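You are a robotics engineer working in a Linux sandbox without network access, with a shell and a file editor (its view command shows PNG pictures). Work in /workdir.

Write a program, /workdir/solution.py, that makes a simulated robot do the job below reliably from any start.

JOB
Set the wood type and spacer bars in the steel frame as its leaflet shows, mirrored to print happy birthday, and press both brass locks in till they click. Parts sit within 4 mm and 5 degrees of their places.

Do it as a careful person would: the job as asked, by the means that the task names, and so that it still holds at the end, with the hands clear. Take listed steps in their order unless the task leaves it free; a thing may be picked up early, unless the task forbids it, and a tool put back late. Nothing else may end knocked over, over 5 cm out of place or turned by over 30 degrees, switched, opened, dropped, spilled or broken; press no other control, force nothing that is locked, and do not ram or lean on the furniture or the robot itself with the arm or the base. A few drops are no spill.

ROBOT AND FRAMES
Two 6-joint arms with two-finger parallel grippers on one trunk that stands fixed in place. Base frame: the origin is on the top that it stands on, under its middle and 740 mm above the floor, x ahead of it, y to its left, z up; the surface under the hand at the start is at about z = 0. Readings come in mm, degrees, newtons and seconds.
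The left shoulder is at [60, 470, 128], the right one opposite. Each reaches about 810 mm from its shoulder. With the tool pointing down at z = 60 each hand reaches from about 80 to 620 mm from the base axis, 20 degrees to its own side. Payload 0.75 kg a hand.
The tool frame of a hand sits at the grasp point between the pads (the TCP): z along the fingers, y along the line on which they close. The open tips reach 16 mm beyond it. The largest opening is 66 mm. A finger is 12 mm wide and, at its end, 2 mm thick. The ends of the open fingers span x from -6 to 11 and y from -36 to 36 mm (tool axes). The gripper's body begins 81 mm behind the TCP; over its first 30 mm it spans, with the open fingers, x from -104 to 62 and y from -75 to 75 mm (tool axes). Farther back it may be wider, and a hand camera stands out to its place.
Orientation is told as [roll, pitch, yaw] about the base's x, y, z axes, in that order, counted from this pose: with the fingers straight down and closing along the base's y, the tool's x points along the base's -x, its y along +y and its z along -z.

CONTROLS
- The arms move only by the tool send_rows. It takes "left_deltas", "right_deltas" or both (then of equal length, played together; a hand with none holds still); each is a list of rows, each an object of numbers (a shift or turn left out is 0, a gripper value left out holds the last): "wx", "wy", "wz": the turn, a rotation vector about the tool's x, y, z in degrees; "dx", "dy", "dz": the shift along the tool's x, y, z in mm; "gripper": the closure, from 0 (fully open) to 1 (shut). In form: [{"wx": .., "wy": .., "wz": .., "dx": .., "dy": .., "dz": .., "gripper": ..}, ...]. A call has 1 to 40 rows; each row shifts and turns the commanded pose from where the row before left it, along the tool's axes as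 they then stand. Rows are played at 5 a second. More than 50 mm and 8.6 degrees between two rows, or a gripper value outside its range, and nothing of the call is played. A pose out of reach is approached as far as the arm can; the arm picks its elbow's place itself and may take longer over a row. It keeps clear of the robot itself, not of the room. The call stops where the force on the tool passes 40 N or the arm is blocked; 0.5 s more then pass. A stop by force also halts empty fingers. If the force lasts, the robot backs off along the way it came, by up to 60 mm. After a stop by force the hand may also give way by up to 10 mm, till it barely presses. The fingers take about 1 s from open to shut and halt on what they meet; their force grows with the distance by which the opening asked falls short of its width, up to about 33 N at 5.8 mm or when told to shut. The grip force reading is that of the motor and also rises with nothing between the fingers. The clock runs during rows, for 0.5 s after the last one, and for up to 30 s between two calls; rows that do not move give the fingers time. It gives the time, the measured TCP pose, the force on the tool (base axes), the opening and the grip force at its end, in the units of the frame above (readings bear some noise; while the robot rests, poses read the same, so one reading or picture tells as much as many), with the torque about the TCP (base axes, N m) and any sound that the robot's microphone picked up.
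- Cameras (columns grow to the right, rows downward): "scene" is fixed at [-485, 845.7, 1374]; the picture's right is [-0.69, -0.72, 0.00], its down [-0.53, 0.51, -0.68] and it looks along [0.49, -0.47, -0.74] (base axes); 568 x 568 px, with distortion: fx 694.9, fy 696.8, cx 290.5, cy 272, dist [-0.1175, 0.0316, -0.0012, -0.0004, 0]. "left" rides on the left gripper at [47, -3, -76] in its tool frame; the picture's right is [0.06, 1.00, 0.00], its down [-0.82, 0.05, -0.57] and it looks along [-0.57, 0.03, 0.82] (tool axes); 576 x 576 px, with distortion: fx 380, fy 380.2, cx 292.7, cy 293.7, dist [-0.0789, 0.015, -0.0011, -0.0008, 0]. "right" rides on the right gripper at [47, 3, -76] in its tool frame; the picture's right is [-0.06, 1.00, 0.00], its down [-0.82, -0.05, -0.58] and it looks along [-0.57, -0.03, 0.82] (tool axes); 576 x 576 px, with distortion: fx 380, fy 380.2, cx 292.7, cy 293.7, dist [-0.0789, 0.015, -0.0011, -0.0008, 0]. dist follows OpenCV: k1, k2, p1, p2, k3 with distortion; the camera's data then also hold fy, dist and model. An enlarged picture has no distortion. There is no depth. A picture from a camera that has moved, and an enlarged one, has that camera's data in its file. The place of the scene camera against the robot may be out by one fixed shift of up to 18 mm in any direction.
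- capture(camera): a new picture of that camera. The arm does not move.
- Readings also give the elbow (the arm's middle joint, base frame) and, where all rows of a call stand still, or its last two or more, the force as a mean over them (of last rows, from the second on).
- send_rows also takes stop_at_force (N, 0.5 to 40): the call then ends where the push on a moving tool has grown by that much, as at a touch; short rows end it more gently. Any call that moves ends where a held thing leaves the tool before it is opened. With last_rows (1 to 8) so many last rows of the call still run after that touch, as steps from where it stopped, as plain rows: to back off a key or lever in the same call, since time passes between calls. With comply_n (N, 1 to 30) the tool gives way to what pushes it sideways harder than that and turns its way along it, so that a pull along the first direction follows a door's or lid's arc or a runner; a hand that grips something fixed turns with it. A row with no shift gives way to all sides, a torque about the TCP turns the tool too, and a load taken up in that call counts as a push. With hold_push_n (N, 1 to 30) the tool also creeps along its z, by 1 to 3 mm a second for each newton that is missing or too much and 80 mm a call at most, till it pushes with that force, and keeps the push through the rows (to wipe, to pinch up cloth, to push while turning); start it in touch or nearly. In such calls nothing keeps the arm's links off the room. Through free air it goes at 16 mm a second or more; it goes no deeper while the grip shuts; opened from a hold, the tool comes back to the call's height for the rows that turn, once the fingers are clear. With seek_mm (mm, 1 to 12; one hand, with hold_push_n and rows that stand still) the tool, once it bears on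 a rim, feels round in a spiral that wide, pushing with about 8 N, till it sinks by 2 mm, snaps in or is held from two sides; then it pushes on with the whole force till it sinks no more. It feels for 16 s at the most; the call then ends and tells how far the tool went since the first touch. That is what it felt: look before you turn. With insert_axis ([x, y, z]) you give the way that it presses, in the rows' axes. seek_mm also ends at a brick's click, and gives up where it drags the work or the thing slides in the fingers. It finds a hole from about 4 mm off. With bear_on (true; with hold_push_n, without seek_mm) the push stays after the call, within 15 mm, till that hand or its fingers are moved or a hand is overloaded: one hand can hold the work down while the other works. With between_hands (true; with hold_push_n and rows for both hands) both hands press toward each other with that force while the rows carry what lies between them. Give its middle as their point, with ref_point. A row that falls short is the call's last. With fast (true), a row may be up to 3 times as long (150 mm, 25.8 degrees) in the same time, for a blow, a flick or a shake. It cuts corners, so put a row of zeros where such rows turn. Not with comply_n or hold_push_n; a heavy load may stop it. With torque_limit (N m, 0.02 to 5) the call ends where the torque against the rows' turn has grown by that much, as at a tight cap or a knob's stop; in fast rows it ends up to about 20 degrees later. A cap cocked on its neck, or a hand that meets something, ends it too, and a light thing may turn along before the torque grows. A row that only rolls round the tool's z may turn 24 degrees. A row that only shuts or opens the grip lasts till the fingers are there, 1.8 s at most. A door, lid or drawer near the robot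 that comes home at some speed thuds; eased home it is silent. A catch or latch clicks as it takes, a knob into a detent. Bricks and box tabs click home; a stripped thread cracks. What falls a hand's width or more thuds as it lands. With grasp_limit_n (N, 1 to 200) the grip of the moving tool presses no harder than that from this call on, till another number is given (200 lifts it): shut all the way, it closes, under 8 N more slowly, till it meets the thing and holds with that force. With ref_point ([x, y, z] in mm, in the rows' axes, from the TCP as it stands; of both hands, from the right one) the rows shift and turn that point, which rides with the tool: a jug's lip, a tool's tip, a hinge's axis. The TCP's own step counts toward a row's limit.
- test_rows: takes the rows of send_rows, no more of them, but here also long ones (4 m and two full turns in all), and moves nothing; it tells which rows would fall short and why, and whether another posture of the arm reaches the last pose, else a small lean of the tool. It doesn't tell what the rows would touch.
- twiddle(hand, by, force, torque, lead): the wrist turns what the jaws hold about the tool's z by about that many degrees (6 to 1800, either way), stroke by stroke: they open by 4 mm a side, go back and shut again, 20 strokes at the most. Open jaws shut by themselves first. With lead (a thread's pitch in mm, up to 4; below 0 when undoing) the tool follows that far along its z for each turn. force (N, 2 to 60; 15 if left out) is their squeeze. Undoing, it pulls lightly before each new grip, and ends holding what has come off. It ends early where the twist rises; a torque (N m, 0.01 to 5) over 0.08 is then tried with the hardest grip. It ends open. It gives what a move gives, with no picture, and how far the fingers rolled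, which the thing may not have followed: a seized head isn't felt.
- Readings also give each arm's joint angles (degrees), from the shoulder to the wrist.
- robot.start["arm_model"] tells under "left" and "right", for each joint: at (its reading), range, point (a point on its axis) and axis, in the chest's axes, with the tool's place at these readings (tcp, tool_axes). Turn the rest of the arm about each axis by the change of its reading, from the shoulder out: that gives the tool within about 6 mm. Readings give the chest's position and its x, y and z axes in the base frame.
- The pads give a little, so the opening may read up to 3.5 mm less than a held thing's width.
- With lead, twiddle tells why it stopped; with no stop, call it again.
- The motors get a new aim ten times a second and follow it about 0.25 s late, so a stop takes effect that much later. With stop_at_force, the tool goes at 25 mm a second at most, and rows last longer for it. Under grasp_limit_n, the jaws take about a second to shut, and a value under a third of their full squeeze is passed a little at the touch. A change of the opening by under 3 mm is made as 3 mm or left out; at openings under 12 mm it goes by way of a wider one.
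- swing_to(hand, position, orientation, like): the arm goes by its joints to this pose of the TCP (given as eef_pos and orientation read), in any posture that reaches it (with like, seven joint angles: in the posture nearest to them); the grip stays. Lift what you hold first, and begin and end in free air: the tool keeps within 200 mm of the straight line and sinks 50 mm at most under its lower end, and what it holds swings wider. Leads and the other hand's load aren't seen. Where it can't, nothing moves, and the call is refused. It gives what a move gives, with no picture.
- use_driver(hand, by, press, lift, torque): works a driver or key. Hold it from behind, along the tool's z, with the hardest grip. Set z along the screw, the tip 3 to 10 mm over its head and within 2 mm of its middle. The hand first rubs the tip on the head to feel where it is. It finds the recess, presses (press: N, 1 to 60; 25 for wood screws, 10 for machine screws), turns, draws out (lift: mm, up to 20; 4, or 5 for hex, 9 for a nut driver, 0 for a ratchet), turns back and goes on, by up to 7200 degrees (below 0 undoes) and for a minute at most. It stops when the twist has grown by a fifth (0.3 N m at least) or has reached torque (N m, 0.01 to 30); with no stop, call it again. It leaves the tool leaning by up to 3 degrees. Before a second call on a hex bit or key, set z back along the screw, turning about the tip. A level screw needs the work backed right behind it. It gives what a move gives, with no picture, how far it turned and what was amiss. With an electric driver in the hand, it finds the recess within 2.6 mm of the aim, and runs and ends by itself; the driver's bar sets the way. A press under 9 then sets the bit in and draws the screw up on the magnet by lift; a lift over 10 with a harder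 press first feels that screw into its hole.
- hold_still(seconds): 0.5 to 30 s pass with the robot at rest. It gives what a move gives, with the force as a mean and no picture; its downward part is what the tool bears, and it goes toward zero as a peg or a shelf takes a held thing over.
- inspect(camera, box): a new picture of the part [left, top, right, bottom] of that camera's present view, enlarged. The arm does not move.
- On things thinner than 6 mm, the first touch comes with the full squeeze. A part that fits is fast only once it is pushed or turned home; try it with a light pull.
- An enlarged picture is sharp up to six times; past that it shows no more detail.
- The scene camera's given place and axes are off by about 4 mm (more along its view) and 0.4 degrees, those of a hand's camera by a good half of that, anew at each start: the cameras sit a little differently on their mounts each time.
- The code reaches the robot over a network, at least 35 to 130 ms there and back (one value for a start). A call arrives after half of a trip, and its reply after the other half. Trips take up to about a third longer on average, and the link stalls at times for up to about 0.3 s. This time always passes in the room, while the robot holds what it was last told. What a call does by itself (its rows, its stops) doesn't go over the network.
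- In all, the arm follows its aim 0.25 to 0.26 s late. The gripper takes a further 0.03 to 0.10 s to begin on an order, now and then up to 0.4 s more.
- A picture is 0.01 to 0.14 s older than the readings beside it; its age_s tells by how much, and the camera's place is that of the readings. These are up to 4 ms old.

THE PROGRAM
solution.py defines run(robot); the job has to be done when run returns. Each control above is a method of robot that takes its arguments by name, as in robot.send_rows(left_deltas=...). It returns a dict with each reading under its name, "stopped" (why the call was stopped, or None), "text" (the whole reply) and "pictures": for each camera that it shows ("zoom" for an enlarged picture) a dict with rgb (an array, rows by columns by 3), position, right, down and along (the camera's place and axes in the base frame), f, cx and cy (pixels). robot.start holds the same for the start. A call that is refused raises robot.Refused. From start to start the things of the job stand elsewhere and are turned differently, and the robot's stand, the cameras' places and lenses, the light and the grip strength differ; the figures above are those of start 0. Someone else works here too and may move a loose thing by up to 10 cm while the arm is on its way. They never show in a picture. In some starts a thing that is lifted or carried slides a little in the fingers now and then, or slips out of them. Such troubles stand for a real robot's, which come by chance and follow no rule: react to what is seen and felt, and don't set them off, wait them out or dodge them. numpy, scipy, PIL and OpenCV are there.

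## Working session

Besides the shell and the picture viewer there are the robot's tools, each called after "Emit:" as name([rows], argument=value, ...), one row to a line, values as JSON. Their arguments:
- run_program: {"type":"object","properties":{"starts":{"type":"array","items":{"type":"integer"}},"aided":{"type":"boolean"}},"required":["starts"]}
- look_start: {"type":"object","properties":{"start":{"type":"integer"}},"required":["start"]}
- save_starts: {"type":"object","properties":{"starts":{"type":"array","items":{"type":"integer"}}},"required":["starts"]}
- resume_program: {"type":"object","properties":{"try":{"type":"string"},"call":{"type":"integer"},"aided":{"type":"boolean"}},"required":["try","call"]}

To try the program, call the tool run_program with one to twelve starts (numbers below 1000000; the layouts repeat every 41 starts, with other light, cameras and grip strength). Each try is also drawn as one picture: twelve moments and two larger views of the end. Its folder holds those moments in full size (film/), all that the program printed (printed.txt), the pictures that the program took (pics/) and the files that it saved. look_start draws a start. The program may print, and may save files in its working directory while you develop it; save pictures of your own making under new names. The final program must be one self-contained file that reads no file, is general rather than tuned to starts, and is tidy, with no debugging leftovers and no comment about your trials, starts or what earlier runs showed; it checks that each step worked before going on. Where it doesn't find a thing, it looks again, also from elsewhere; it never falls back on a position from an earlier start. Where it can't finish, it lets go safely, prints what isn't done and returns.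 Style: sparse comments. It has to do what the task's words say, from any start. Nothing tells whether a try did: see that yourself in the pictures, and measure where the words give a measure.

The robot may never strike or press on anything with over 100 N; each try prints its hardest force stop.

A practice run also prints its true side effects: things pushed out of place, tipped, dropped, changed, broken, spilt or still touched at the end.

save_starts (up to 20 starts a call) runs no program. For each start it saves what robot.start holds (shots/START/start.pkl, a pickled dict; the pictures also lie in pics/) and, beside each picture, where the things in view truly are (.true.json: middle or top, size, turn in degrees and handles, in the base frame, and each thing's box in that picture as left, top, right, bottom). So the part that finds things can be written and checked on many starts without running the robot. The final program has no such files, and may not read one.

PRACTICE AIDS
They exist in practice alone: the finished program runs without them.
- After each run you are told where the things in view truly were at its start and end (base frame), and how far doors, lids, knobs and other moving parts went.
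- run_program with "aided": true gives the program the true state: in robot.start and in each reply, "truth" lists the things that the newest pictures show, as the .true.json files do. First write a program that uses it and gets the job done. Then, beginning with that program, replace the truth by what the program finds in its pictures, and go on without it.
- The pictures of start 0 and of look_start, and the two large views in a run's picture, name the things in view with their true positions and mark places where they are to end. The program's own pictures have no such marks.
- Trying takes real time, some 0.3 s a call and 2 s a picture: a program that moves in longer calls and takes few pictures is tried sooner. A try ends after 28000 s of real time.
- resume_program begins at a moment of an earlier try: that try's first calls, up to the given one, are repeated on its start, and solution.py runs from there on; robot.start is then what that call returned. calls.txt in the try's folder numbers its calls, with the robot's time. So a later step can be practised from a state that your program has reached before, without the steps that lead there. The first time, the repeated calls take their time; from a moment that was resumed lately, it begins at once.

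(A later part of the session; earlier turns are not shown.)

```bash
cd /workdir/w; cat src/g_job.py
```

```text
SETBACK = 10.0
NUDGES = np.array([pose(Rz(a), (x, y, 0)) for x, y, a in grid(np.arange(-9, 9.1, 1.5), np.arange(-7.5, 7.6, 1.5), range(-20, 21, 5))])


def slots():
    """The leaflet's parts in order, with their poses in the frame; each row starts from the -y wall."""
    out, x = [], FAR
    for names in (["bar"], ROWS[0][::-1], ["bar"], ROWS[1][::-1], ["bar"]):
        y = -81.0 - (len(names) > 1)
        for part in (PARTS[name] for name in names):
            out.append(Thing(part, shift(x - part.half[0], y + part.half[1], FLOOR + part.half[2])))
            y += 2 * part.half[1]
        x -= 2 * part.half[0]
    lock = PARTS["lock"]
    return out + [Thing(lock, shift((NEAR + TEETH) / 2, s * np.mean(NOTCH), FLOOR + lock.half[2])) for s in (-1, 1)]


SLOTS = slots()
LAST_BAR = SLOTS[-3]


def error(thing):
    return untwist(inv(thing.slot.T) @ thing.T)


class Checker(Fetcher):
    """Looks into the frame, and takes out what lies there amiss."""

    def __init__(self, robot):
        super().__init__(robot)
        self.astray, self.unfelt = False, None
        self.missing, self.strays, self.clicked = [], [], []

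    def sight(self, arm):
        """A picture over the frame. Returns it with the frame's pose as this hand sees it, and updates the grip."""
        view = arm.view()
        others = self.set_parts() + ([self.check_grip(arm, view)] if arm.held else [])
        A = adjoint(inv(self.frame) @ view.T)
        fit = track(view, FRAME, self.frame, A @ arm.camera_doubt(arm.q) @ A.T + doubt(2, 2, 0.1, 0.01, 0.01, 0.7), others)
        if fit.quality < 0.45:
            self.astray = True
            raise Mishap("the frame is not where it was")
        self.frame = level(fit.T, SLAB)
        return view, fit.T

    def find_frame(self):
        arm = self.active
        for far, toward in ((300, EYE[2]), (330, np.array([-0.3, 0.3 * arm.side, 1]))):
            view = self.look(arm, self.frame[:3, 3], far, toward)
            fit = view and search_frame(view, self.frame[:2, 3])
            if fit and fit.quality > 0.45:
                self.frame, self.astray = level(fit.T, SLAB), False
                return

    def overlook(self, arm, x, y, z, R=None):
        """A picture from a hand pose over the frame, or from as near to it as the arm gets."""
        R = leaning(arm.side, 25) if R is None else R
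        poses = [self.frame @ pose(R, (x + d, y + arm.side * d, z)) for d in range(0, 100, 10)]
        self.travel(arm, next((T for T in poses if arm.reaches(T, 4) is not None), poses[-1]), 66)
        return self.sight(arm)

    def measure(self, view, F, thing):
        """Fits a set part anew. Tells whether it stands flat in the frame, or None if too little of it shows."""
        part, T = thing.part, F @ level(thing.T, thing.slot.p[2])
        if view.sees(apply(T, part.rim[0])).mean() < (0.5 if part.kind == "bar" else 0.8):
            return None
        others = [Thing(t.part, F @ t.T).box for t in self.placed if t is not thing] + moved(F, FRAME.solids)
        if part.kind == "block":
            match, seen = view.letter_match(part, T @ NUDGES)
            match *= np.minimum(seen + 0.3, 1)
            if match.max() < 0.62:
                return False
            fit = view.fit(part, T @ NUDGES[match.argmax()], doubt(1, 1, 0.2, 0.3, 0.3, 3), (2, 1.5, 1, 1), others)
        else:
            fit = track(view, part, T, doubt(2, 2, 0.2, 0.3, 0.3, 3), others)
        thing.quality = fit.quality
        if fit.quality > 0.46:
            thing.T = inv(F) @ fit.T
        if part.kind == "bar":
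            thing.slide = max(thing.slide, view.bar_slide(F @ shift(y=-thing.p[1]) @ thing.T, others), key=abs)
        return bool(fit.quality > 0.46 and abs(thing.slide) < 4.5)

    def review(self, things):
        """Measures set parts from high above, and from nearer where need be. Returns those that are amiss."""
        arm, amiss = self.active, []
        for thing in things:
            thing.slide = 0.0

        def unproven(things, *spot):
            view, F = self.overlook(arm, *spot)
            return [t for t in things if not self.measure(view, F, t)]

        doubtful = unproven(things, -5, 0, 140) if things else []
        while doubtful:
            thing = doubtful[0]
            for R in (leaning(arm.side, 25), Rx(-20 * arm.side) @ DOWN):
                with contextlib.suppress(Mishap):
                    doubtful = unproven(doubtful, *thing.p[:2], 95, R) if thing in doubtful else doubtful
            if thing in doubtful:
                amiss.append(doubtful.pop(0))
        return amiss

    def row(self, slot=None):
        """The set parts in a slot's row; by default, in the row begun last."""
        return [t for t in self.placed if t.slot.p[0] == (slot or self.placed[-1].slot).p[0]]

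    def verify(self, things):
        for thing in self.review([t for t in things if t not in self.clicked]):
            if thing.part.kind == "bar":
                self.unfelt = thing
            else:
                self.unset(thing)
            raise Mishap(f"the {thing.part.name} does not stand as it should")

    def unset(self, thing):
        """Gives up a set part, and the blocks set after it in its row."""
        later = self.placed[self.placed.index(thing) + 1:] if thing.part.kind == "block" else []
        self.placed = [t for t in self.placed if t is not thing and t not in later]
        self.missing.append(thing.part)
        loose = [Thing(t.part, self.frame @ t.T, 150) for t in later]
        self.things += loose
        self.strays += loose

    def stray_in(self, view, F, part, near=None):
        """A part that lies anyhow in or on the frame, sought where its colour shows and no known thing accounts for that."""
        finder = Finder(view, F[:2, 3], 200, None)
        heights = np.full((finder.size,) * 2, SLAB, np.float32)
        for B, half in sorted(moved(self.frame, FRAME.solids) + self.set_parts(), key=lambda b: b[0][2, 3] + b[1][2]):
            top = corners((B, half - (1.5, 1.5, 0)))
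            cv2.fillConvexPoly(heights, cv2.convexHull(np.round(top[:, :2] - finder.origin).astype(np.int32)), top[:, 2].max())

        def drop(T):
            ray = (T[:, :3, 3] - view.eye) / (T[:, 2:3, 3] - view.eye[2])
            middles = view.eye + ray[:, None] * (np.arange(SLAB + 6, SLAB + 60, 2)[:, None] - view.eye[2])
            P = middles[:, :, None] + (part.rim[0][::2] @ T[:, :3, :3].transpose(0, 2, 1))[:, None]
            free = (P[..., 2] > sample(heights, P[..., :2] - finder.origin, cv2.INTER_NEAREST) - 1.5).all(2)
            T = T.copy()
            T[:, :3, 3] = middles[np.arange(len(T)), free.argmax(1)]
            return T

        sound = [finder.outline(Thing(t.part, F @ t.T).box) for t in self.placed
                 if t.part.kind == part.kind and self.measure(view, F, t) is not False]
        if near is None:
            patch = (finder.maps[part.colour] > 0.1) * finder.outline(moved(F, [span(-112, 112, -128, 128, 0, RIM)])[0])
            for known in sound + [finder.outline(t.box) for t in self.things]:
                patch[cv2.dilate(known, np.ones((5, 5))) > 0] = 0
            patch, seeds = cv2.GaussianBlur(patch.astype(np.float32), (0, 0), 7), []
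            while patch.max() > 0.15 and len(seeds) < 4:
                seeds.append(np.array(np.unravel_index(patch.argmax(), patch.shape)[::-1]))
                cv2.circle(patch, seeds[-1].tolist(), 20, 0, -1)
        else:
            seeds = [np.round(finder.flat(near))]
        found = [t for t in (finder.fallen(part, uv, drop) for uv in seeds) if t.strength > (0.4 if near is None else 0.25)]
        found = [t for t in found if all(known[finder.outline(t.box) > 0].mean() < 0.6 for known in sound)]
        return max(found, key=lambda t: t.score, default=None)

    def find_stray(self, part):
        arm = self.active
        stray = self.stray_in(*self.overlook(arm, -5, 0, 150), part)
        if stray is None and self.look(arm, self.frame[:3, 3], 260, np.array([-0.35, 0.2 * arm.side, 1])):
            stray = self.stray_in(*self.sight(arm), part)
        if stray:
            self.things.append(stray)
            self.strays.append(stray)
        return stray

    def lifting(self, thing):
        obstacles = self.obstacles(thing)
        grasps = (grasp for least in (0.8, -1.5, -4) for grasp, _ in self.other_grasps(thing, obstacles, False, least))
        return next(filter(self.allowed, grasps), None)

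    def intruders(self):
        """Loose things that reach over the frame's rim."""
        over = self.frame, np.array([OUTER[0] - 7, OUTER[1] - 7, 60])
        return [t for t in self.things if t.likely and distance(apply(t.T, t.part.rim[0]), over).min() < 0 and self.lifting(t)]

    def next_slot(self):
        return next((s for s in SLOTS if all(t.slot is not s for t in self.placed)), None)

    def readmit(self, stray):
        """A bar that cannot be gripped but lies about in its place is left there, to be coaxed in."""
        slot, (x, y, _) = self.next_slot(), apply(inv(self.frame), stray.p)
        askew = abs(stray.T[:3, 1] @ self.frame[:3, 0]) > 0.12
        if not stray.part is slot.part is PARTS["bar"] or askew or norm((x, y) - slot.p[:2]) > 30:
            raise Failure(f"the {stray.part.name} lies amiss in the frame and cannot be gripped")
        self.strays.remove(stray)
        self.things = [t for t in self.things if t is not stray]
        self.unfelt = Thing(slot.part, shift(x, 0, slot.p[2]), slot=slot)
        self.placed.append(self.unfelt)

    def clear_out(self):
        """Takes one step toward a frame that holds nothing but well set parts."""
        if self.missing:
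            self.find_stray(self.missing[-1])
            self.missing.pop()
        else:
            stray = next((t for t in self.strays[::-1] if self.lifting(t)), None)
            if stray is None:
                return self.readmit(self.strays[-1])
            grasp = self.lifting(stray)
            self.travel(grasp.arm, above(grasp.T, 60), 66)
            seen = self.stray_in(*self.sight(grasp.arm), stray.part, stray.p)
            self.strays.remove(stray)
            self.missing.append(stray.part)
            if seen and seen.overlaps(stray):
                stray.T = seen.T
                grasp = self.lifting(stray)
            try:
                taken = seen and grasp and self.pick(grasp)
            finally:
                self.things = [t for t in self.things if t is not stray]
            if not taken:
                raise Mishap(f"the stray {stray.part.name} was not caught")
            self.missing.pop()
            grasp.tries = 3
            self.put_aside(grasp.arm)
        if not self.missing and not self.strays:
            self.verify(self.row())


class Job(Checker):
    def lower(self, arm, P, ways, free_height=26):
        """Takes the held part along poses given as (x, y, z, roll, yaw) from P, feeling its way. Returns where it got to."""

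        def hand(F, x, y, z, roll=0, yaw=0):
            return F @ P @ pose(Rz(yaw) @ Rx(roll), (x, y, z)) @ arm.held.G

        x, y, z, *turns = ways[0]
        self.travel(arm, hand(self.frame, x, y, max(z, free_height) + 14, *turns))
        grip = arm.held.G
        _, F = self.sight(arm)
        if norm((arm.held.G - grip)[:3, 3]) > 25:
            arm.held.tries += 1
            raise Mishap(f"the {arm.held.part.name} is not held where it should be")
        arm.settle([hand(F, x, y, max(z, free_height), *turns)])
        for way in ways:
            arm.glide([hand(F, *way)], 6 if way is ways[0] else 3, touching=True)
            reached = (inv(F @ P) @ arm.T @ inv(arm.held.G))[:3, 3]
            if reached[2] > max(way[2], 0) + 10:
                raise Mishap(f"the {arm.held.part.name} does not go down")
        return reached

    def leave(self, arm, slot, P):
        """Lets go of a part in the frame, and looks whether it and its row stand as they should."""
        thing = Thing(slot.part, level(P, slot.p[2]), slot=slot)
        self.placed.append(thing)
        self.unfelt = thing if slot.part.kind == "bar" else None
        self.let_go(arm, 7)
        if not self.unfelt:
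            view, F = self.sight(arm)
            self.verify([t for t in self.row(slot) if self.measure(view, F, t) is False or t is thing and not t.quality])

    def set_block(self, arm, slot):
        row, P = self.row(slot), shift(-SETBACK) @ slot.T
        gap = float(np.clip(error(row[-1])[1], 0, 10)) if row else 0
        if slot.p[1] + slot.part.half[1] > 78:
            ways = [(0, 5 + gap, 14), (0, -3, 14), (0, -1.5, -2.5)]
        else:
            ways = [(0, 6 + gap, 2.5), (0, -3, 2), (0, -2, -2.5)]
        reached = self.lower(arm, P, ways)
        if reached[2] > 5.5:
            raise Mishap(f"the {slot.part.name} does not go down")
        self.leave(arm, slot, P @ shift(*reached))

    def set_bar(self, arm, slot):
        """The far end goes in first and against the wall. The last bar leaves no room for a finger, so its near end drops."""
        s = arm.side
        if slot is LAST_BAR:
            P, ways = slot.T, [(-6, 4, 30, 8, 1.5), (-6, 4, 19, 8, 1.5), (1, 4, 18, 8, 1.5), (1, 4, 12, 8, 1), (1.5, -7, 12, 8, 0)]
        else:
            x = min([FAR] + [t.p[0] - t.part.half[0] for t in self.placed]) - SETBACK - slot.part.half[0]
            P, ways = shift(x, 0, slot.p[2]), [(0, 4, 10, 5, 0), (0, -4, 9.5, 5, 0), (0, -2, -2, 0, 0)]
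        reached = self.lower(arm, P, [np.multiply(way, (1, s, 1, s, s)) for way in ways], 38 if slot is LAST_BAR else 32)
        if reached[2] > max(ways[-1][2], 0) + 5.5 or s * reached[1] < -4.5:
            raise Mishap("the bar does not go in")
        self.leave(arm, slot, P @ shift(reached[0]))

    def set_lock(self, arm, slot):
        s = arm.side
        ways = [(-3, 4, 10.5, 9), (4, 4, 9, 9), (3, 4, 3.5, 9), (3, -5, 2.5, 9), (1, -4, 0.5, 3), (-3.5, -1.5, 0.5, 0), (-2, -1.5, -2.5, 0)]
        self.lower(arm, slot.T, [np.multiply(way, (1, s, 1, s)) for way in ways], 28)
        self.leave(arm, slot, slot.T)

    def poking(self, arm, point):
        """How an arm's shut fingers have to lean to push at a point of the frame with their tips, if it can."""
        for cost, (lean, roll) in enumerate(((18, 20), (18, 32), (12, 38), (6, 38), (0, 38))):
            T = pose(Rx(-roll * arm.side) @ Ry(-lean) @ DOWN, point) @ shift(1.5, 0, -16)
            if all(arm.reaches(self.frame @ shift(*d) @ T, 4) is not None for d in ((0, 0, -10), (0, 0, 30), (26, 0, 0))):
                return max(cost, 2), T
        return 99, None

    def stroke(self, strokes, prefer=None):
        """Draws the shut fingertips from each start along its way, lifting them in between. Returns their heights at the ends."""
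        todo, heights = list(strokes), []
        while todo:
            costs = {arm: [self.poking(arm, start)[0] for start, _ in todo] for arm in self.arms}
            arm = min(self.arms, key=lambda a: (costs[a][0], sum(costs[a]), a is not (prefer or self.active)))
            if costs[arm][0] == 99:
                raise Failure("the set parts are out of reach")
            batch = [todo.pop(0) for _ in itertools.takewhile(lambda cost: cost <= costs[arm][0], costs[arm])]
            _, F = self.overlook(arm, *batch[0][0][:2], 100, Rx(-20 * arm.side) @ DOWN)
            path = [0]
            for start, way in batch:
                tip, lift = self.poking(arm, start)[1], max(38 - start[2], 5)
                arm.settle(path + [F @ above(tip, lift)], 3)
                arm.glide([F @ tip, F @ shift(*way) @ tip], 4, touching=True)
                here = inv(F) @ arm.T
                heights.append(apply(here, fingers(0))[:, 2].min())
                back = shift(*-4 * unit(np.array(way, float))) @ here
                path = [F @ back, F @ above(back, tip[2, 3] + lift - back[2, 3])]
            arm.glide(path + [above(path[-1], 15), 66], 8)
        return heights

    def seat(self, bar):
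        """Feels whether both ends of a bar are down, and coaxes them in if not."""
        top = FLOOR + 2 * bar.part.half[2]
        while bar.tries < 4:
            bar.tries += 1
            amiss = self.review([bar])
            x, s, jut = bar.p[0], np.sign(bar.slide), abs(bar.slide)
            if jut < 10:
                sides = self.active.side, -self.active.side
                heights = np.array(self.stroke([((x + 4, 60 * s, top + 24), (0, 0, -28)) for s in sides])) - top
                if heights.max() > 16 or heights.min() < -3.5 and amiss:
                    break
                if heights.max() < 4.5 and (np.ptp(heights) < 3.5 or not amiss):
                    self.unfelt, bar.tries = None, 0
                    return
                s = sides[heights.argmax()]
                if bar.slot is LAST_BAR:
                    self.stroke([((x - 22, y * s, RIM + 3.5), (19, 0, 0)) for y in (72, -72)])
            self.stroke([((x + 4, (93 + jut) * s, top + 4), (0, -(16 + jut) * s, 0))], self.arms[int(s < 0)])
        self.unfelt = None
        self.unset(bar)
        raise Mishap("a bar does not lie as it should")

    def close_up(self):
        """Pushes the row or bar set last, and all ahead of it, against the far wall."""
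        front = self.row()
        for beyond in (6, 8, 11):
            behind = [t for t in front[::-1] if error(t)[0] < -1.7]
            if not behind:
                return
            self.stroke([((t.p[0] - t.part.half[0] - 6, t.p[1], FLOOR + (6 if t.part.kind == "bar" else 15)),
                          (6 - error(t)[0] + beyond, 0, 0)) for t in behind])
            for thing in self.placed:
                thing.T = shift(-error(thing)[0]) @ thing.T if thing in behind or thing not in front else thing.T
            self.verify(front)
        if min(error(t)[0] for t in front) < -3:
            raise Mishap("the set parts do not close up")

    def press(self, lock):
        """Presses on a lock with the shut fingers, harder and harder till it clicks."""
        lock.tries += 1
        if lock.tries > 2:
            return self.unset(lock)
        top = (lock.p[0] - 1.2, lock.p[1], FLOOR + 2 * lock.part.half[2])
        arms = sorted(self.arms, key=lambda a: -a.side * apply(self.frame, lock.p)[1])
        for arm, lean in itertools.product(arms, (0, 8, 16)):
            tip = pose(Ry(lean) @ Rz(90 * arm.side) @ Ry(8) @ DOWN, top) @ shift(-3.5, 0, -16)
            if all(arm.reaches(self.frame @ above(tip, z), 5) is not None for z in (-35, 70)):
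                break
        self.travel(arm, self.frame @ above(tip, 70), 66)
        _, F = self.sight(arm)
        arm.settle([0, F @ above(tip, 16)])
        before = arm.clicks
        for depth in (12, 20, 26):
            arm.glide([F @ above(tip, -depth)], 4, touching=True)
            height = (inv(F) @ arm.T - tip)[2, 3]
            if arm.clicks > before or abs(height) > 5.5:
                break
        if arm.clicks > before:
            self.clicked.append(lock)
        arm.glide([F @ above(tip, 10), F @ above(tip, 30), 66, F @ above(tip, 70)], 8)
        if lock not in self.clicked:
            if height > 5.5 or self.review([lock]) or error(lock)[0] > 1.8:
                self.unset(lock)
            raise Mishap("a lock does not click")

    def advance(self):
        if self.slab is None:
            return self.explore()
        slot = self.next_slot()
        if not (self.missing or self.strays or self.active.held):
            self.strays = self.intruders()
        if self.missing or self.strays:
            self.clear_out()
        elif self.unfelt:
            self.seat(self.unfelt)
        elif slot is None:
            self.press(next(t for t in self.placed[-2:] if t not in self.clicked))
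        else:
            if self.placed and not self.active.held and (slot is LAST_BAR or slot.part.kind == "block" and not self.row(slot)):
                self.close_up()
            arm = self.fetch(slot.part.name, self.frame @ slot.T)
            if arm:
                dict(block=self.set_block, bar=self.set_bar, lock=self.set_lock)[slot.part.kind](arm, slot)
                return
            self.things = [t for t in self.things if t.part is not slot.part]
            if not self.find_stray(slot.part):
                raise Failure(f"no {slot.part.name} could be found and taken")

    def rise(self):
        arm = self.active
        clear = above(arm.T, 85 - arm.T[2, 3])
        if arm.T[2, 3] < 80 and arm.reaches(clear) is not None:
            arm.glide([clear], 8)

    def recover(self):
        arm = self.active
        self.rise()
        if self.astray:
            self.find_frame()
        if arm.held:
            arm.held.tries += 1
            if arm.held.rest is not None or arm.held.tries > 1:
                self.put_aside(arm)
                self.verify([] if self.missing or self.strays else self.row())
        if arm.lost:
            lost, arm.lost, known = arm.lost, None, list(self.things)
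            self.missing.append(lost.part)
            self.search_near(lost.p)
            new = [t for t in self.things if t.part.kind == lost.part.kind and t.strength > 0.6 and not any(t.overlaps(k) for k in known)]
            if new and distance(lost.p, moved(self.frame, [span(-82, 82, -98, 98, 0, 300)])[0]) > 25:
                self.missing.pop()

    def work(self):
        troubled, mishaps = False, 0
        while len(self.clicked) < 2:
            try:
                if troubled:
                    self.recover()
                troubled = False
                self.advance()
            except Mishap as mishap:
                troubled, mishaps = True, mishaps + 1
                print("Trying again:", mishap)
                if mishaps > 20:
                    raise Failure(mishap)

    def withdraw(self):
        """Leaves the hands empty and clear."""
        for _ in range(3):
            with contextlib.suppress(Mishap, Failure):
                self.rise()
                if self.active.held:
                    self.put_aside(self.active)
                    self.rise()
                return

    def shortcomings(self):
        """What is not done, after a last look at the frame."""
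        out = [f"the {s.part.name} is not set" for s in SLOTS if all(t.slot is not s for t in self.placed)]
        out += ["a lock has not clicked"] * (2 - len(self.clicked))
        try:
            amiss = self.review(self.placed)
        except Mishap as mishap:
            return out + [f"the last check failed: {mishap}"]
        amiss += [t for t in self.placed if t not in amiss and (norm(error(t)[:2]) > 4 or abs(error(t)[5]) > 5)]
        return out + [f"the {t.part.name} looks out of place" for t in amiss]


def run(robot):
    job = Job(robot)
    try:
        job.work()
    except Exception as reason:
        print("Stopped:", reason)
    job.withdraw()
    left = job.shortcomings()
    print("Not done: " + "; ".join(left) if left else "The type is set and both locks have clicked.")
```

```bash
cd /workdir/w; grep -n "Trying\|stray\|bar" ../runs/038_start124/log.txt | head -80; head -40 ../runs/038_start124/log.txt; ls ../runs/038_start124
```

```text
2:slab [ 197.9  535.9 -399.7  402.3] ['T@[123, 182, 10] 234/85', 'H@[446, -125, 19] 233/93', 'R@[495, -56, 18] 233/93', 'D@[201, 393, 19] 227/84', 'lock_@[496, 65, 15] 280/55', 'A@[307, -313, 19] 193/77', 'H@[231, -286, 19] 189/76', 'B@[290, -257, 18] 181/72', 'flower@[474, 202, 19] 181/72', 'I@[509, -136, 19] 175/70', 'P@[237, 331, 19] 172/44', 'lock_@[339, -187, 15] 228/34', 'Y@[348, 291, 19] 148/59', 'flower@[501, 110, 20] 144/58', 'A@[258, 411, 16] 142/57', 'H_@[174, -172, 11] 120/19', 'bar@[403, 241, 16] 406/154', 'P@[451, -205, 18] 110/24', 'bar_@[357, 408, 17] 336/17', 'bar_@[519, 275, 18] 243/65'] cpu 40
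4:  [55] inspect bar@[403, 241, 16] 406/154 -> bar@[402, 242, 17] 320/99 whole 1.00
12:      meas bar True [-6.2 -0.3 -0.4] q0.83 slide 0.0
22:      meas bar True [-0.3 -0.3 -0.1] q0.85 slide 0.0
92:  [201] inspect bar_@[357, 408, 17] 336/17 -> None
93:  [205] inspect bar_@[519, 275, 18] 243/65 -> None
94:  [207] inspect bar_@[357, 408, 17] 336/17 -> bar_@[357, 408, 17] 336/17 whole 1.00
97:  [217] inspect bar_@[357, 408, 17] 336/17 -> lock_@[326, 402, 29] 40/5 whole 1.00
98:  [251] inspect bar@[521, 272, 16] 351/105 -> None
99:  [254] inspect bar_@[411, -369, 17] 221/88 -> I_@[360, -366, 22] 71/28 whole 1.00
100:  [257] inspect bar@[521, 272, 16] 351/105 -> bar_@[519, 274, 20] 208/0 whole 1.00
101:  [259] inspect bar_@[519, 274, 20] 208/0 -> bar_@[519, 276, 17] 229/0 whole 1.00
103:  [270] inspect bar@[283, 185, 16] 229/0 -> I_@[330, 135, 26] 50/20 whole 1.00
106:  [281] inspect bar@[410, -370, 17] 207/15 -> None
108:  [320] inspect bar_@[353, 410, 13] 261/3 -> None
109:  [322] inspect bar_@[285, 181, 19] 204/81 -> I_@[329, 137, 22] 41/13 whole 1.00
111:  [328] inspect bar_@[360, 408, 13] 351/6 -> None
112:  [332] inspect bar_@[360, 408, 13] 351/6 -> None
115:  [344] inspect bar_@[453, 409, 9] 380/10 -> bar@[454, 410, 7] 273/0 whole 1.00
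116:  [348] inspect bar@[454, 410, 7] 273/0 -> None
117:  [352] inspect bar_@[455, 408, 8] 256/0 -> None
118:  [354] inspect bar@[456, 410, 7] 307/73 -> None
119:  [356] inspect bar@[456, 410, 7] 307/73 -> bar@[456, 410, 7] 307/73 whole 1.00
121:  [364] inspect bar@[456, 410, 7] 307/73 -> None
122:  [366] inspect bar@[455, 411, 7] 238/7 -> lock_@[533, 383, 19] 44/18 whole 1.00
124:  [368] stray_in bar ('bar@[368, -7, 47] 226/0', array([ 0.2, -0. ,  1. ]), np.float64(0.57))
127:  [371] stray_in bar None
128:Trying again: the stray bar was not caught
131:  [373] stray_in bar None
133:  [376] stray_in bar ('bar@[379, -7, 55] 195/0', array([0.5, 0.2, 0.9]), np.float64(0.67))
136:  [378] stray_in bar None
137:Trying again: the stray bar was not caught
140:  [380] stray_in bar None
142:  [383] stray_in bar None
147:  [392] inspect bar@[422, 410, 12] 375/8 -> bar@[447, 412, 12] 221/0 whole 1.00
148:  [394] inspect bar@[447, 412, 12] 221/0 -> bar@[440, 414, 13] 237/0 whole 0.91
149:  [398] inspect bar@[440, 414, 13] 237/0 -> None
150:  [400] inspect bar_@[452, 412, 14] 234/4 -> bar_@[438, 413, 14] 253/0 whole 0.88
151:  [404] inspect bar_@[438, 413, 14] 253/0 -> None
152:  [408] inspect bar@[453, 413, 13] 222/24 -> None
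153:  [412] inspect bar@[453, 412, 13] 225/41 -> None
156:  [422] inspect bar_@[459, 410, 13] 366/7 -> bar@[443, 410, 12] 281/0 whole 0.88
157:  [426] inspect bar@[443, 410, 12] 281/0 -> None
158:  [430] inspect bar@[454, 411, 8] 207/42 -> None
160:  [436] inspect bar_@[457, 410, 8] 302/14 -> None
161:  [438] inspect bar_@[457, 410, 8] 302/14 -> bar_@[457, 410, 8] 302/14 whole 1.00
163:  [444] inspect bar_@[457, 410, 8] 302/14 -> bar@[474, 420, 12] 242/0 whole 0.80
165:  [482] inspect bar@[454, 410, 12] 364/28 -> None
166:  [484] inspect bar_@[284, 183, 19] 381/152 -> None
167:  [486] inspect bar@[454, 410, 12] 364/28 -> bar@[454, 410, 12] 364/28 whole 0.66
169:  [492] inspect bar_@[284, 183, 19] 381/152 -> bar_@[284, 183, 19] 381/152 whole 1.00
171:  [503] inspect bar@[283, 185, 16] 381/0 -> None
172:  [505] inspect bar@[283, 185, 16] 381/0 -> bar_@[284, 183, 18] 301/0 whole 1.00
173:  [507] inspect bar_@[284, 183, 18] 301/0 -> bar_@[284, 183, 18] 301/0 whole 1.00
175:  [518] inspect bar@[283, 185, 16] 301/0 -> None
176:  [520] inspect bar@[283, 185, 16] 301/0 -> bar_@[286, 183, 17] 315/126 whole 1.00
178:  [531] inspect bar@[283, 185, 16] 315/0 -> None
179:  [533] inspect bar@[283, 185, 16] 315/0 -> bar@[283, 185, 16] 315/0 whole 1.00
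187:      meas bar True [-18.8  -0.3  -0.5] q0.88 slide 1.0
197:      meas bar True [-0.2 -0.4 -0.1] q0.78 slide 0.5
298:  [778] inspect bar@[454, 410, 12] 364/28 -> bar@[454, 410, 12] 364/28 whole 0.66
301:  [823] inspect bar_@[411, -369, 17] 220/88 -> None
304:  [860] stray_in bar None
306:      meas bar True [ 1.9 -0.9 -0. ] q0.89 slide 0.5
307:  [863] stray_in bar None
320:<run_path>.Failure: no bar could be found and taken
322:      meas bar True [ 1.7 -0.5  0. ] q0.83 slide 0.0
324:FAILED t 2236.3 ['the bar is not set', 'the lock is not set', 'the lock is not set', 'a lock has not clicked', 'a lock has not clicked']
frame [331.9   0.3   9.    0.    0.    0.2]
slab [ 197.9  535.9 -399.7  402.3] ['T@[123, 182, 10] 234/85', 'H@[446, -125, 19] 233/93', 'R@[495, -56, 18] 233/93', 'D@[201, 393, 19] 227/84', 'lock_@[496, 65, 15] 280/55', 'A@[307, -313, 19] 193/77', 'H@[231, -286, 19] 189/76', 'B@[290, -257, 18] 181/72', 'flower@[474, 202, 19] 181/72', 'I@[509, -136, 19] 175/70', 'P@[237, 331, 19] 172/44', 'lock_@[339, -187, 15] 228/34', 'Y@[348, 291, 19] 148/59', 'flower@[501, 110, 20] 144/58', 'A@[258, 411, 16] 142/57', 'H_@[174, -172, 11] 120/19', 'bar@[403, 241, 16] 406/154', 'P@[451, -205, 18] 110/24', 'bar_@[357, 408, 17] 336/17', 'bar_@[519, 275, 18] 243/65'] cpu 40
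== step 0 call 53 t 89.3 cpu 40
  [55] inspect bar@[403, 241, 16] 406/154 -> bar@[402, 242, 17] 320/99 whole 1.00
  [59] pick left True open 15.8/17.0 tilt 25 q [ 17.   7. 113.  28.  57.  90.] 
  [61] sight F [331.3   0.7   7.6   0.1  -0.2   0. ] G [-0.4 -1.6  0.3] pad [ 0.5 35.3  5.5]
      [-10.   4.  10.   5.  -0.   0.] -> [-9.4  4.1 10.1  5.1 -0.   0.1] 
      [-10.   -4.    9.5   5.   -0.    0. ] -> [-6.8  0.5 10.1  5.5 -0.   0.2] 
      [-10.  -2.  -2.  -0.   0.   0.] -> [-5.5  0.5 -0.2  0.1 -0.3  0.4] 
== step 1 call 66 t 153.9 cpu 45
  [68] sight F [332.   -0.2   9.   -0.1  -0.    0.1] None
      meas bar True [-6.2 -0.3 -0.4] q0.83 slide 0.0
  [70] sight F [331.3   1.8   8.5   0.1  -0.1   0.2] None
      [54.5 59.8 15.6] -> [55.9 58.7 22.1] [1.0, 0.5, 3.7]
      [ 54.5 -60.2  15.6] -> [ 55.3 -61.5  22.6] [0.1, 1.9, 1.1]
  [75] stroke 2 left [19.  19.5]
== step 1 call 75 t 177.9 cpu 46
  [77] sight F [331.9   0.7   9.1   0.    0.    0.3] None
      [54.3 -0.5 10.6] -> [47.1 -3.5  9.1] [-1.6, -0.5, -0.4]
  [80] stroke 1 left [6.1]
  [82] sight F [331.2  -0.5   9.   -0.1   0.1   0.2] None
      meas bar True [-0.3 -0.3 -0.1] q0.85 slide 0.0
  [84] inspect flower@[474, 202, 19] 181/72 -> flower@[475, 201, 20] 198/79 whole 1.00
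  [88] pick left False open 49.8/34.0 tilt 25 q [ 44.  24.  86. -27.  66. -97.] 
  [90] inspect flower@[501, 110, 20] 144/58 -> flower@[501, 113, 20] 231/92 whole 1.00
  [94] pick left True open 26.8/28.0 tilt 15 q [  43.   36.   64.  -10.   69. -142.] rest [282.9 185.3  19. ]
  [101] inspect flower@[283, 185, 19] 231/0 -> flower@[283, 185, 20] 209/84 whole 1.00
  [104] pick left True open 32.8/34.0 tilt 25 q [ 38.   8. 111.  26.  69.  69.] 
  [106] sight F [332.6   0.    9.3   0.1  -0.2  -0.2] G [-0.4 -1.2 -0.2] pad [ 0.3 -1.   5.8]
      [-10.    6.    2.5   0.   -0.   -0. ] -> [-9.6  5.7  1.5 -0.  -0.1  0.1] 
      [-10.  -3.   2.   0.  -0.  -0.] -> [-9.5  0.1  0.8  0.6 -0.1  0.1] 
      [-10.   -2.   -2.5   0.   -0.   -0. ] -> [-8.9 -0.3  0.2  0.2  0.1  0. ] 
  [113] sight F [331.7   0.5   9.    0.2   0.    0.2] None
      meas flower True [-8.6  0.4 -0.2] q0.77 
== step 2 call 113 t 274.8 cpu 54
  [116] inspect H@[446, -125, 19] 233/93 -> H@[445, -125, 20] 219/87 whole 1.00
  [119] pick right True open 32.8/34.0 tilt 19 q [ 48.  50.  39. -15. 106. -47.] 
  [121] sight F [331.1   0.7   8.9   0.1  -0.2   0.4] G [ 0.2 -7.3  0.4] pad [0.1 1.  6.9]
      [-10.    6.4   2.5   0.   -0.    0. ] -> [-10.9   6.6   2.5   0.2  -0.    0.1] 
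      [-10.  -3.   2.   0.  -0.   0.] -> [-10.6   0.2   3.4   0.6  -0.2   0. ] 
calls.txt
dev.pkl
film
film.png
log.txt
pics
printed.txt
solution.py
state0.pkl
state1.pkl
state10.pkl
state11.pkl
state12.pkl
state13.pkl
state14.pkl
state15.pkl
state16.pkl
state17.pkl
state2.pkl
state3.pkl
state4.pkl
state5.pkl
state6.pkl
state7.pkl
state8.pkl
state9.pkl
```

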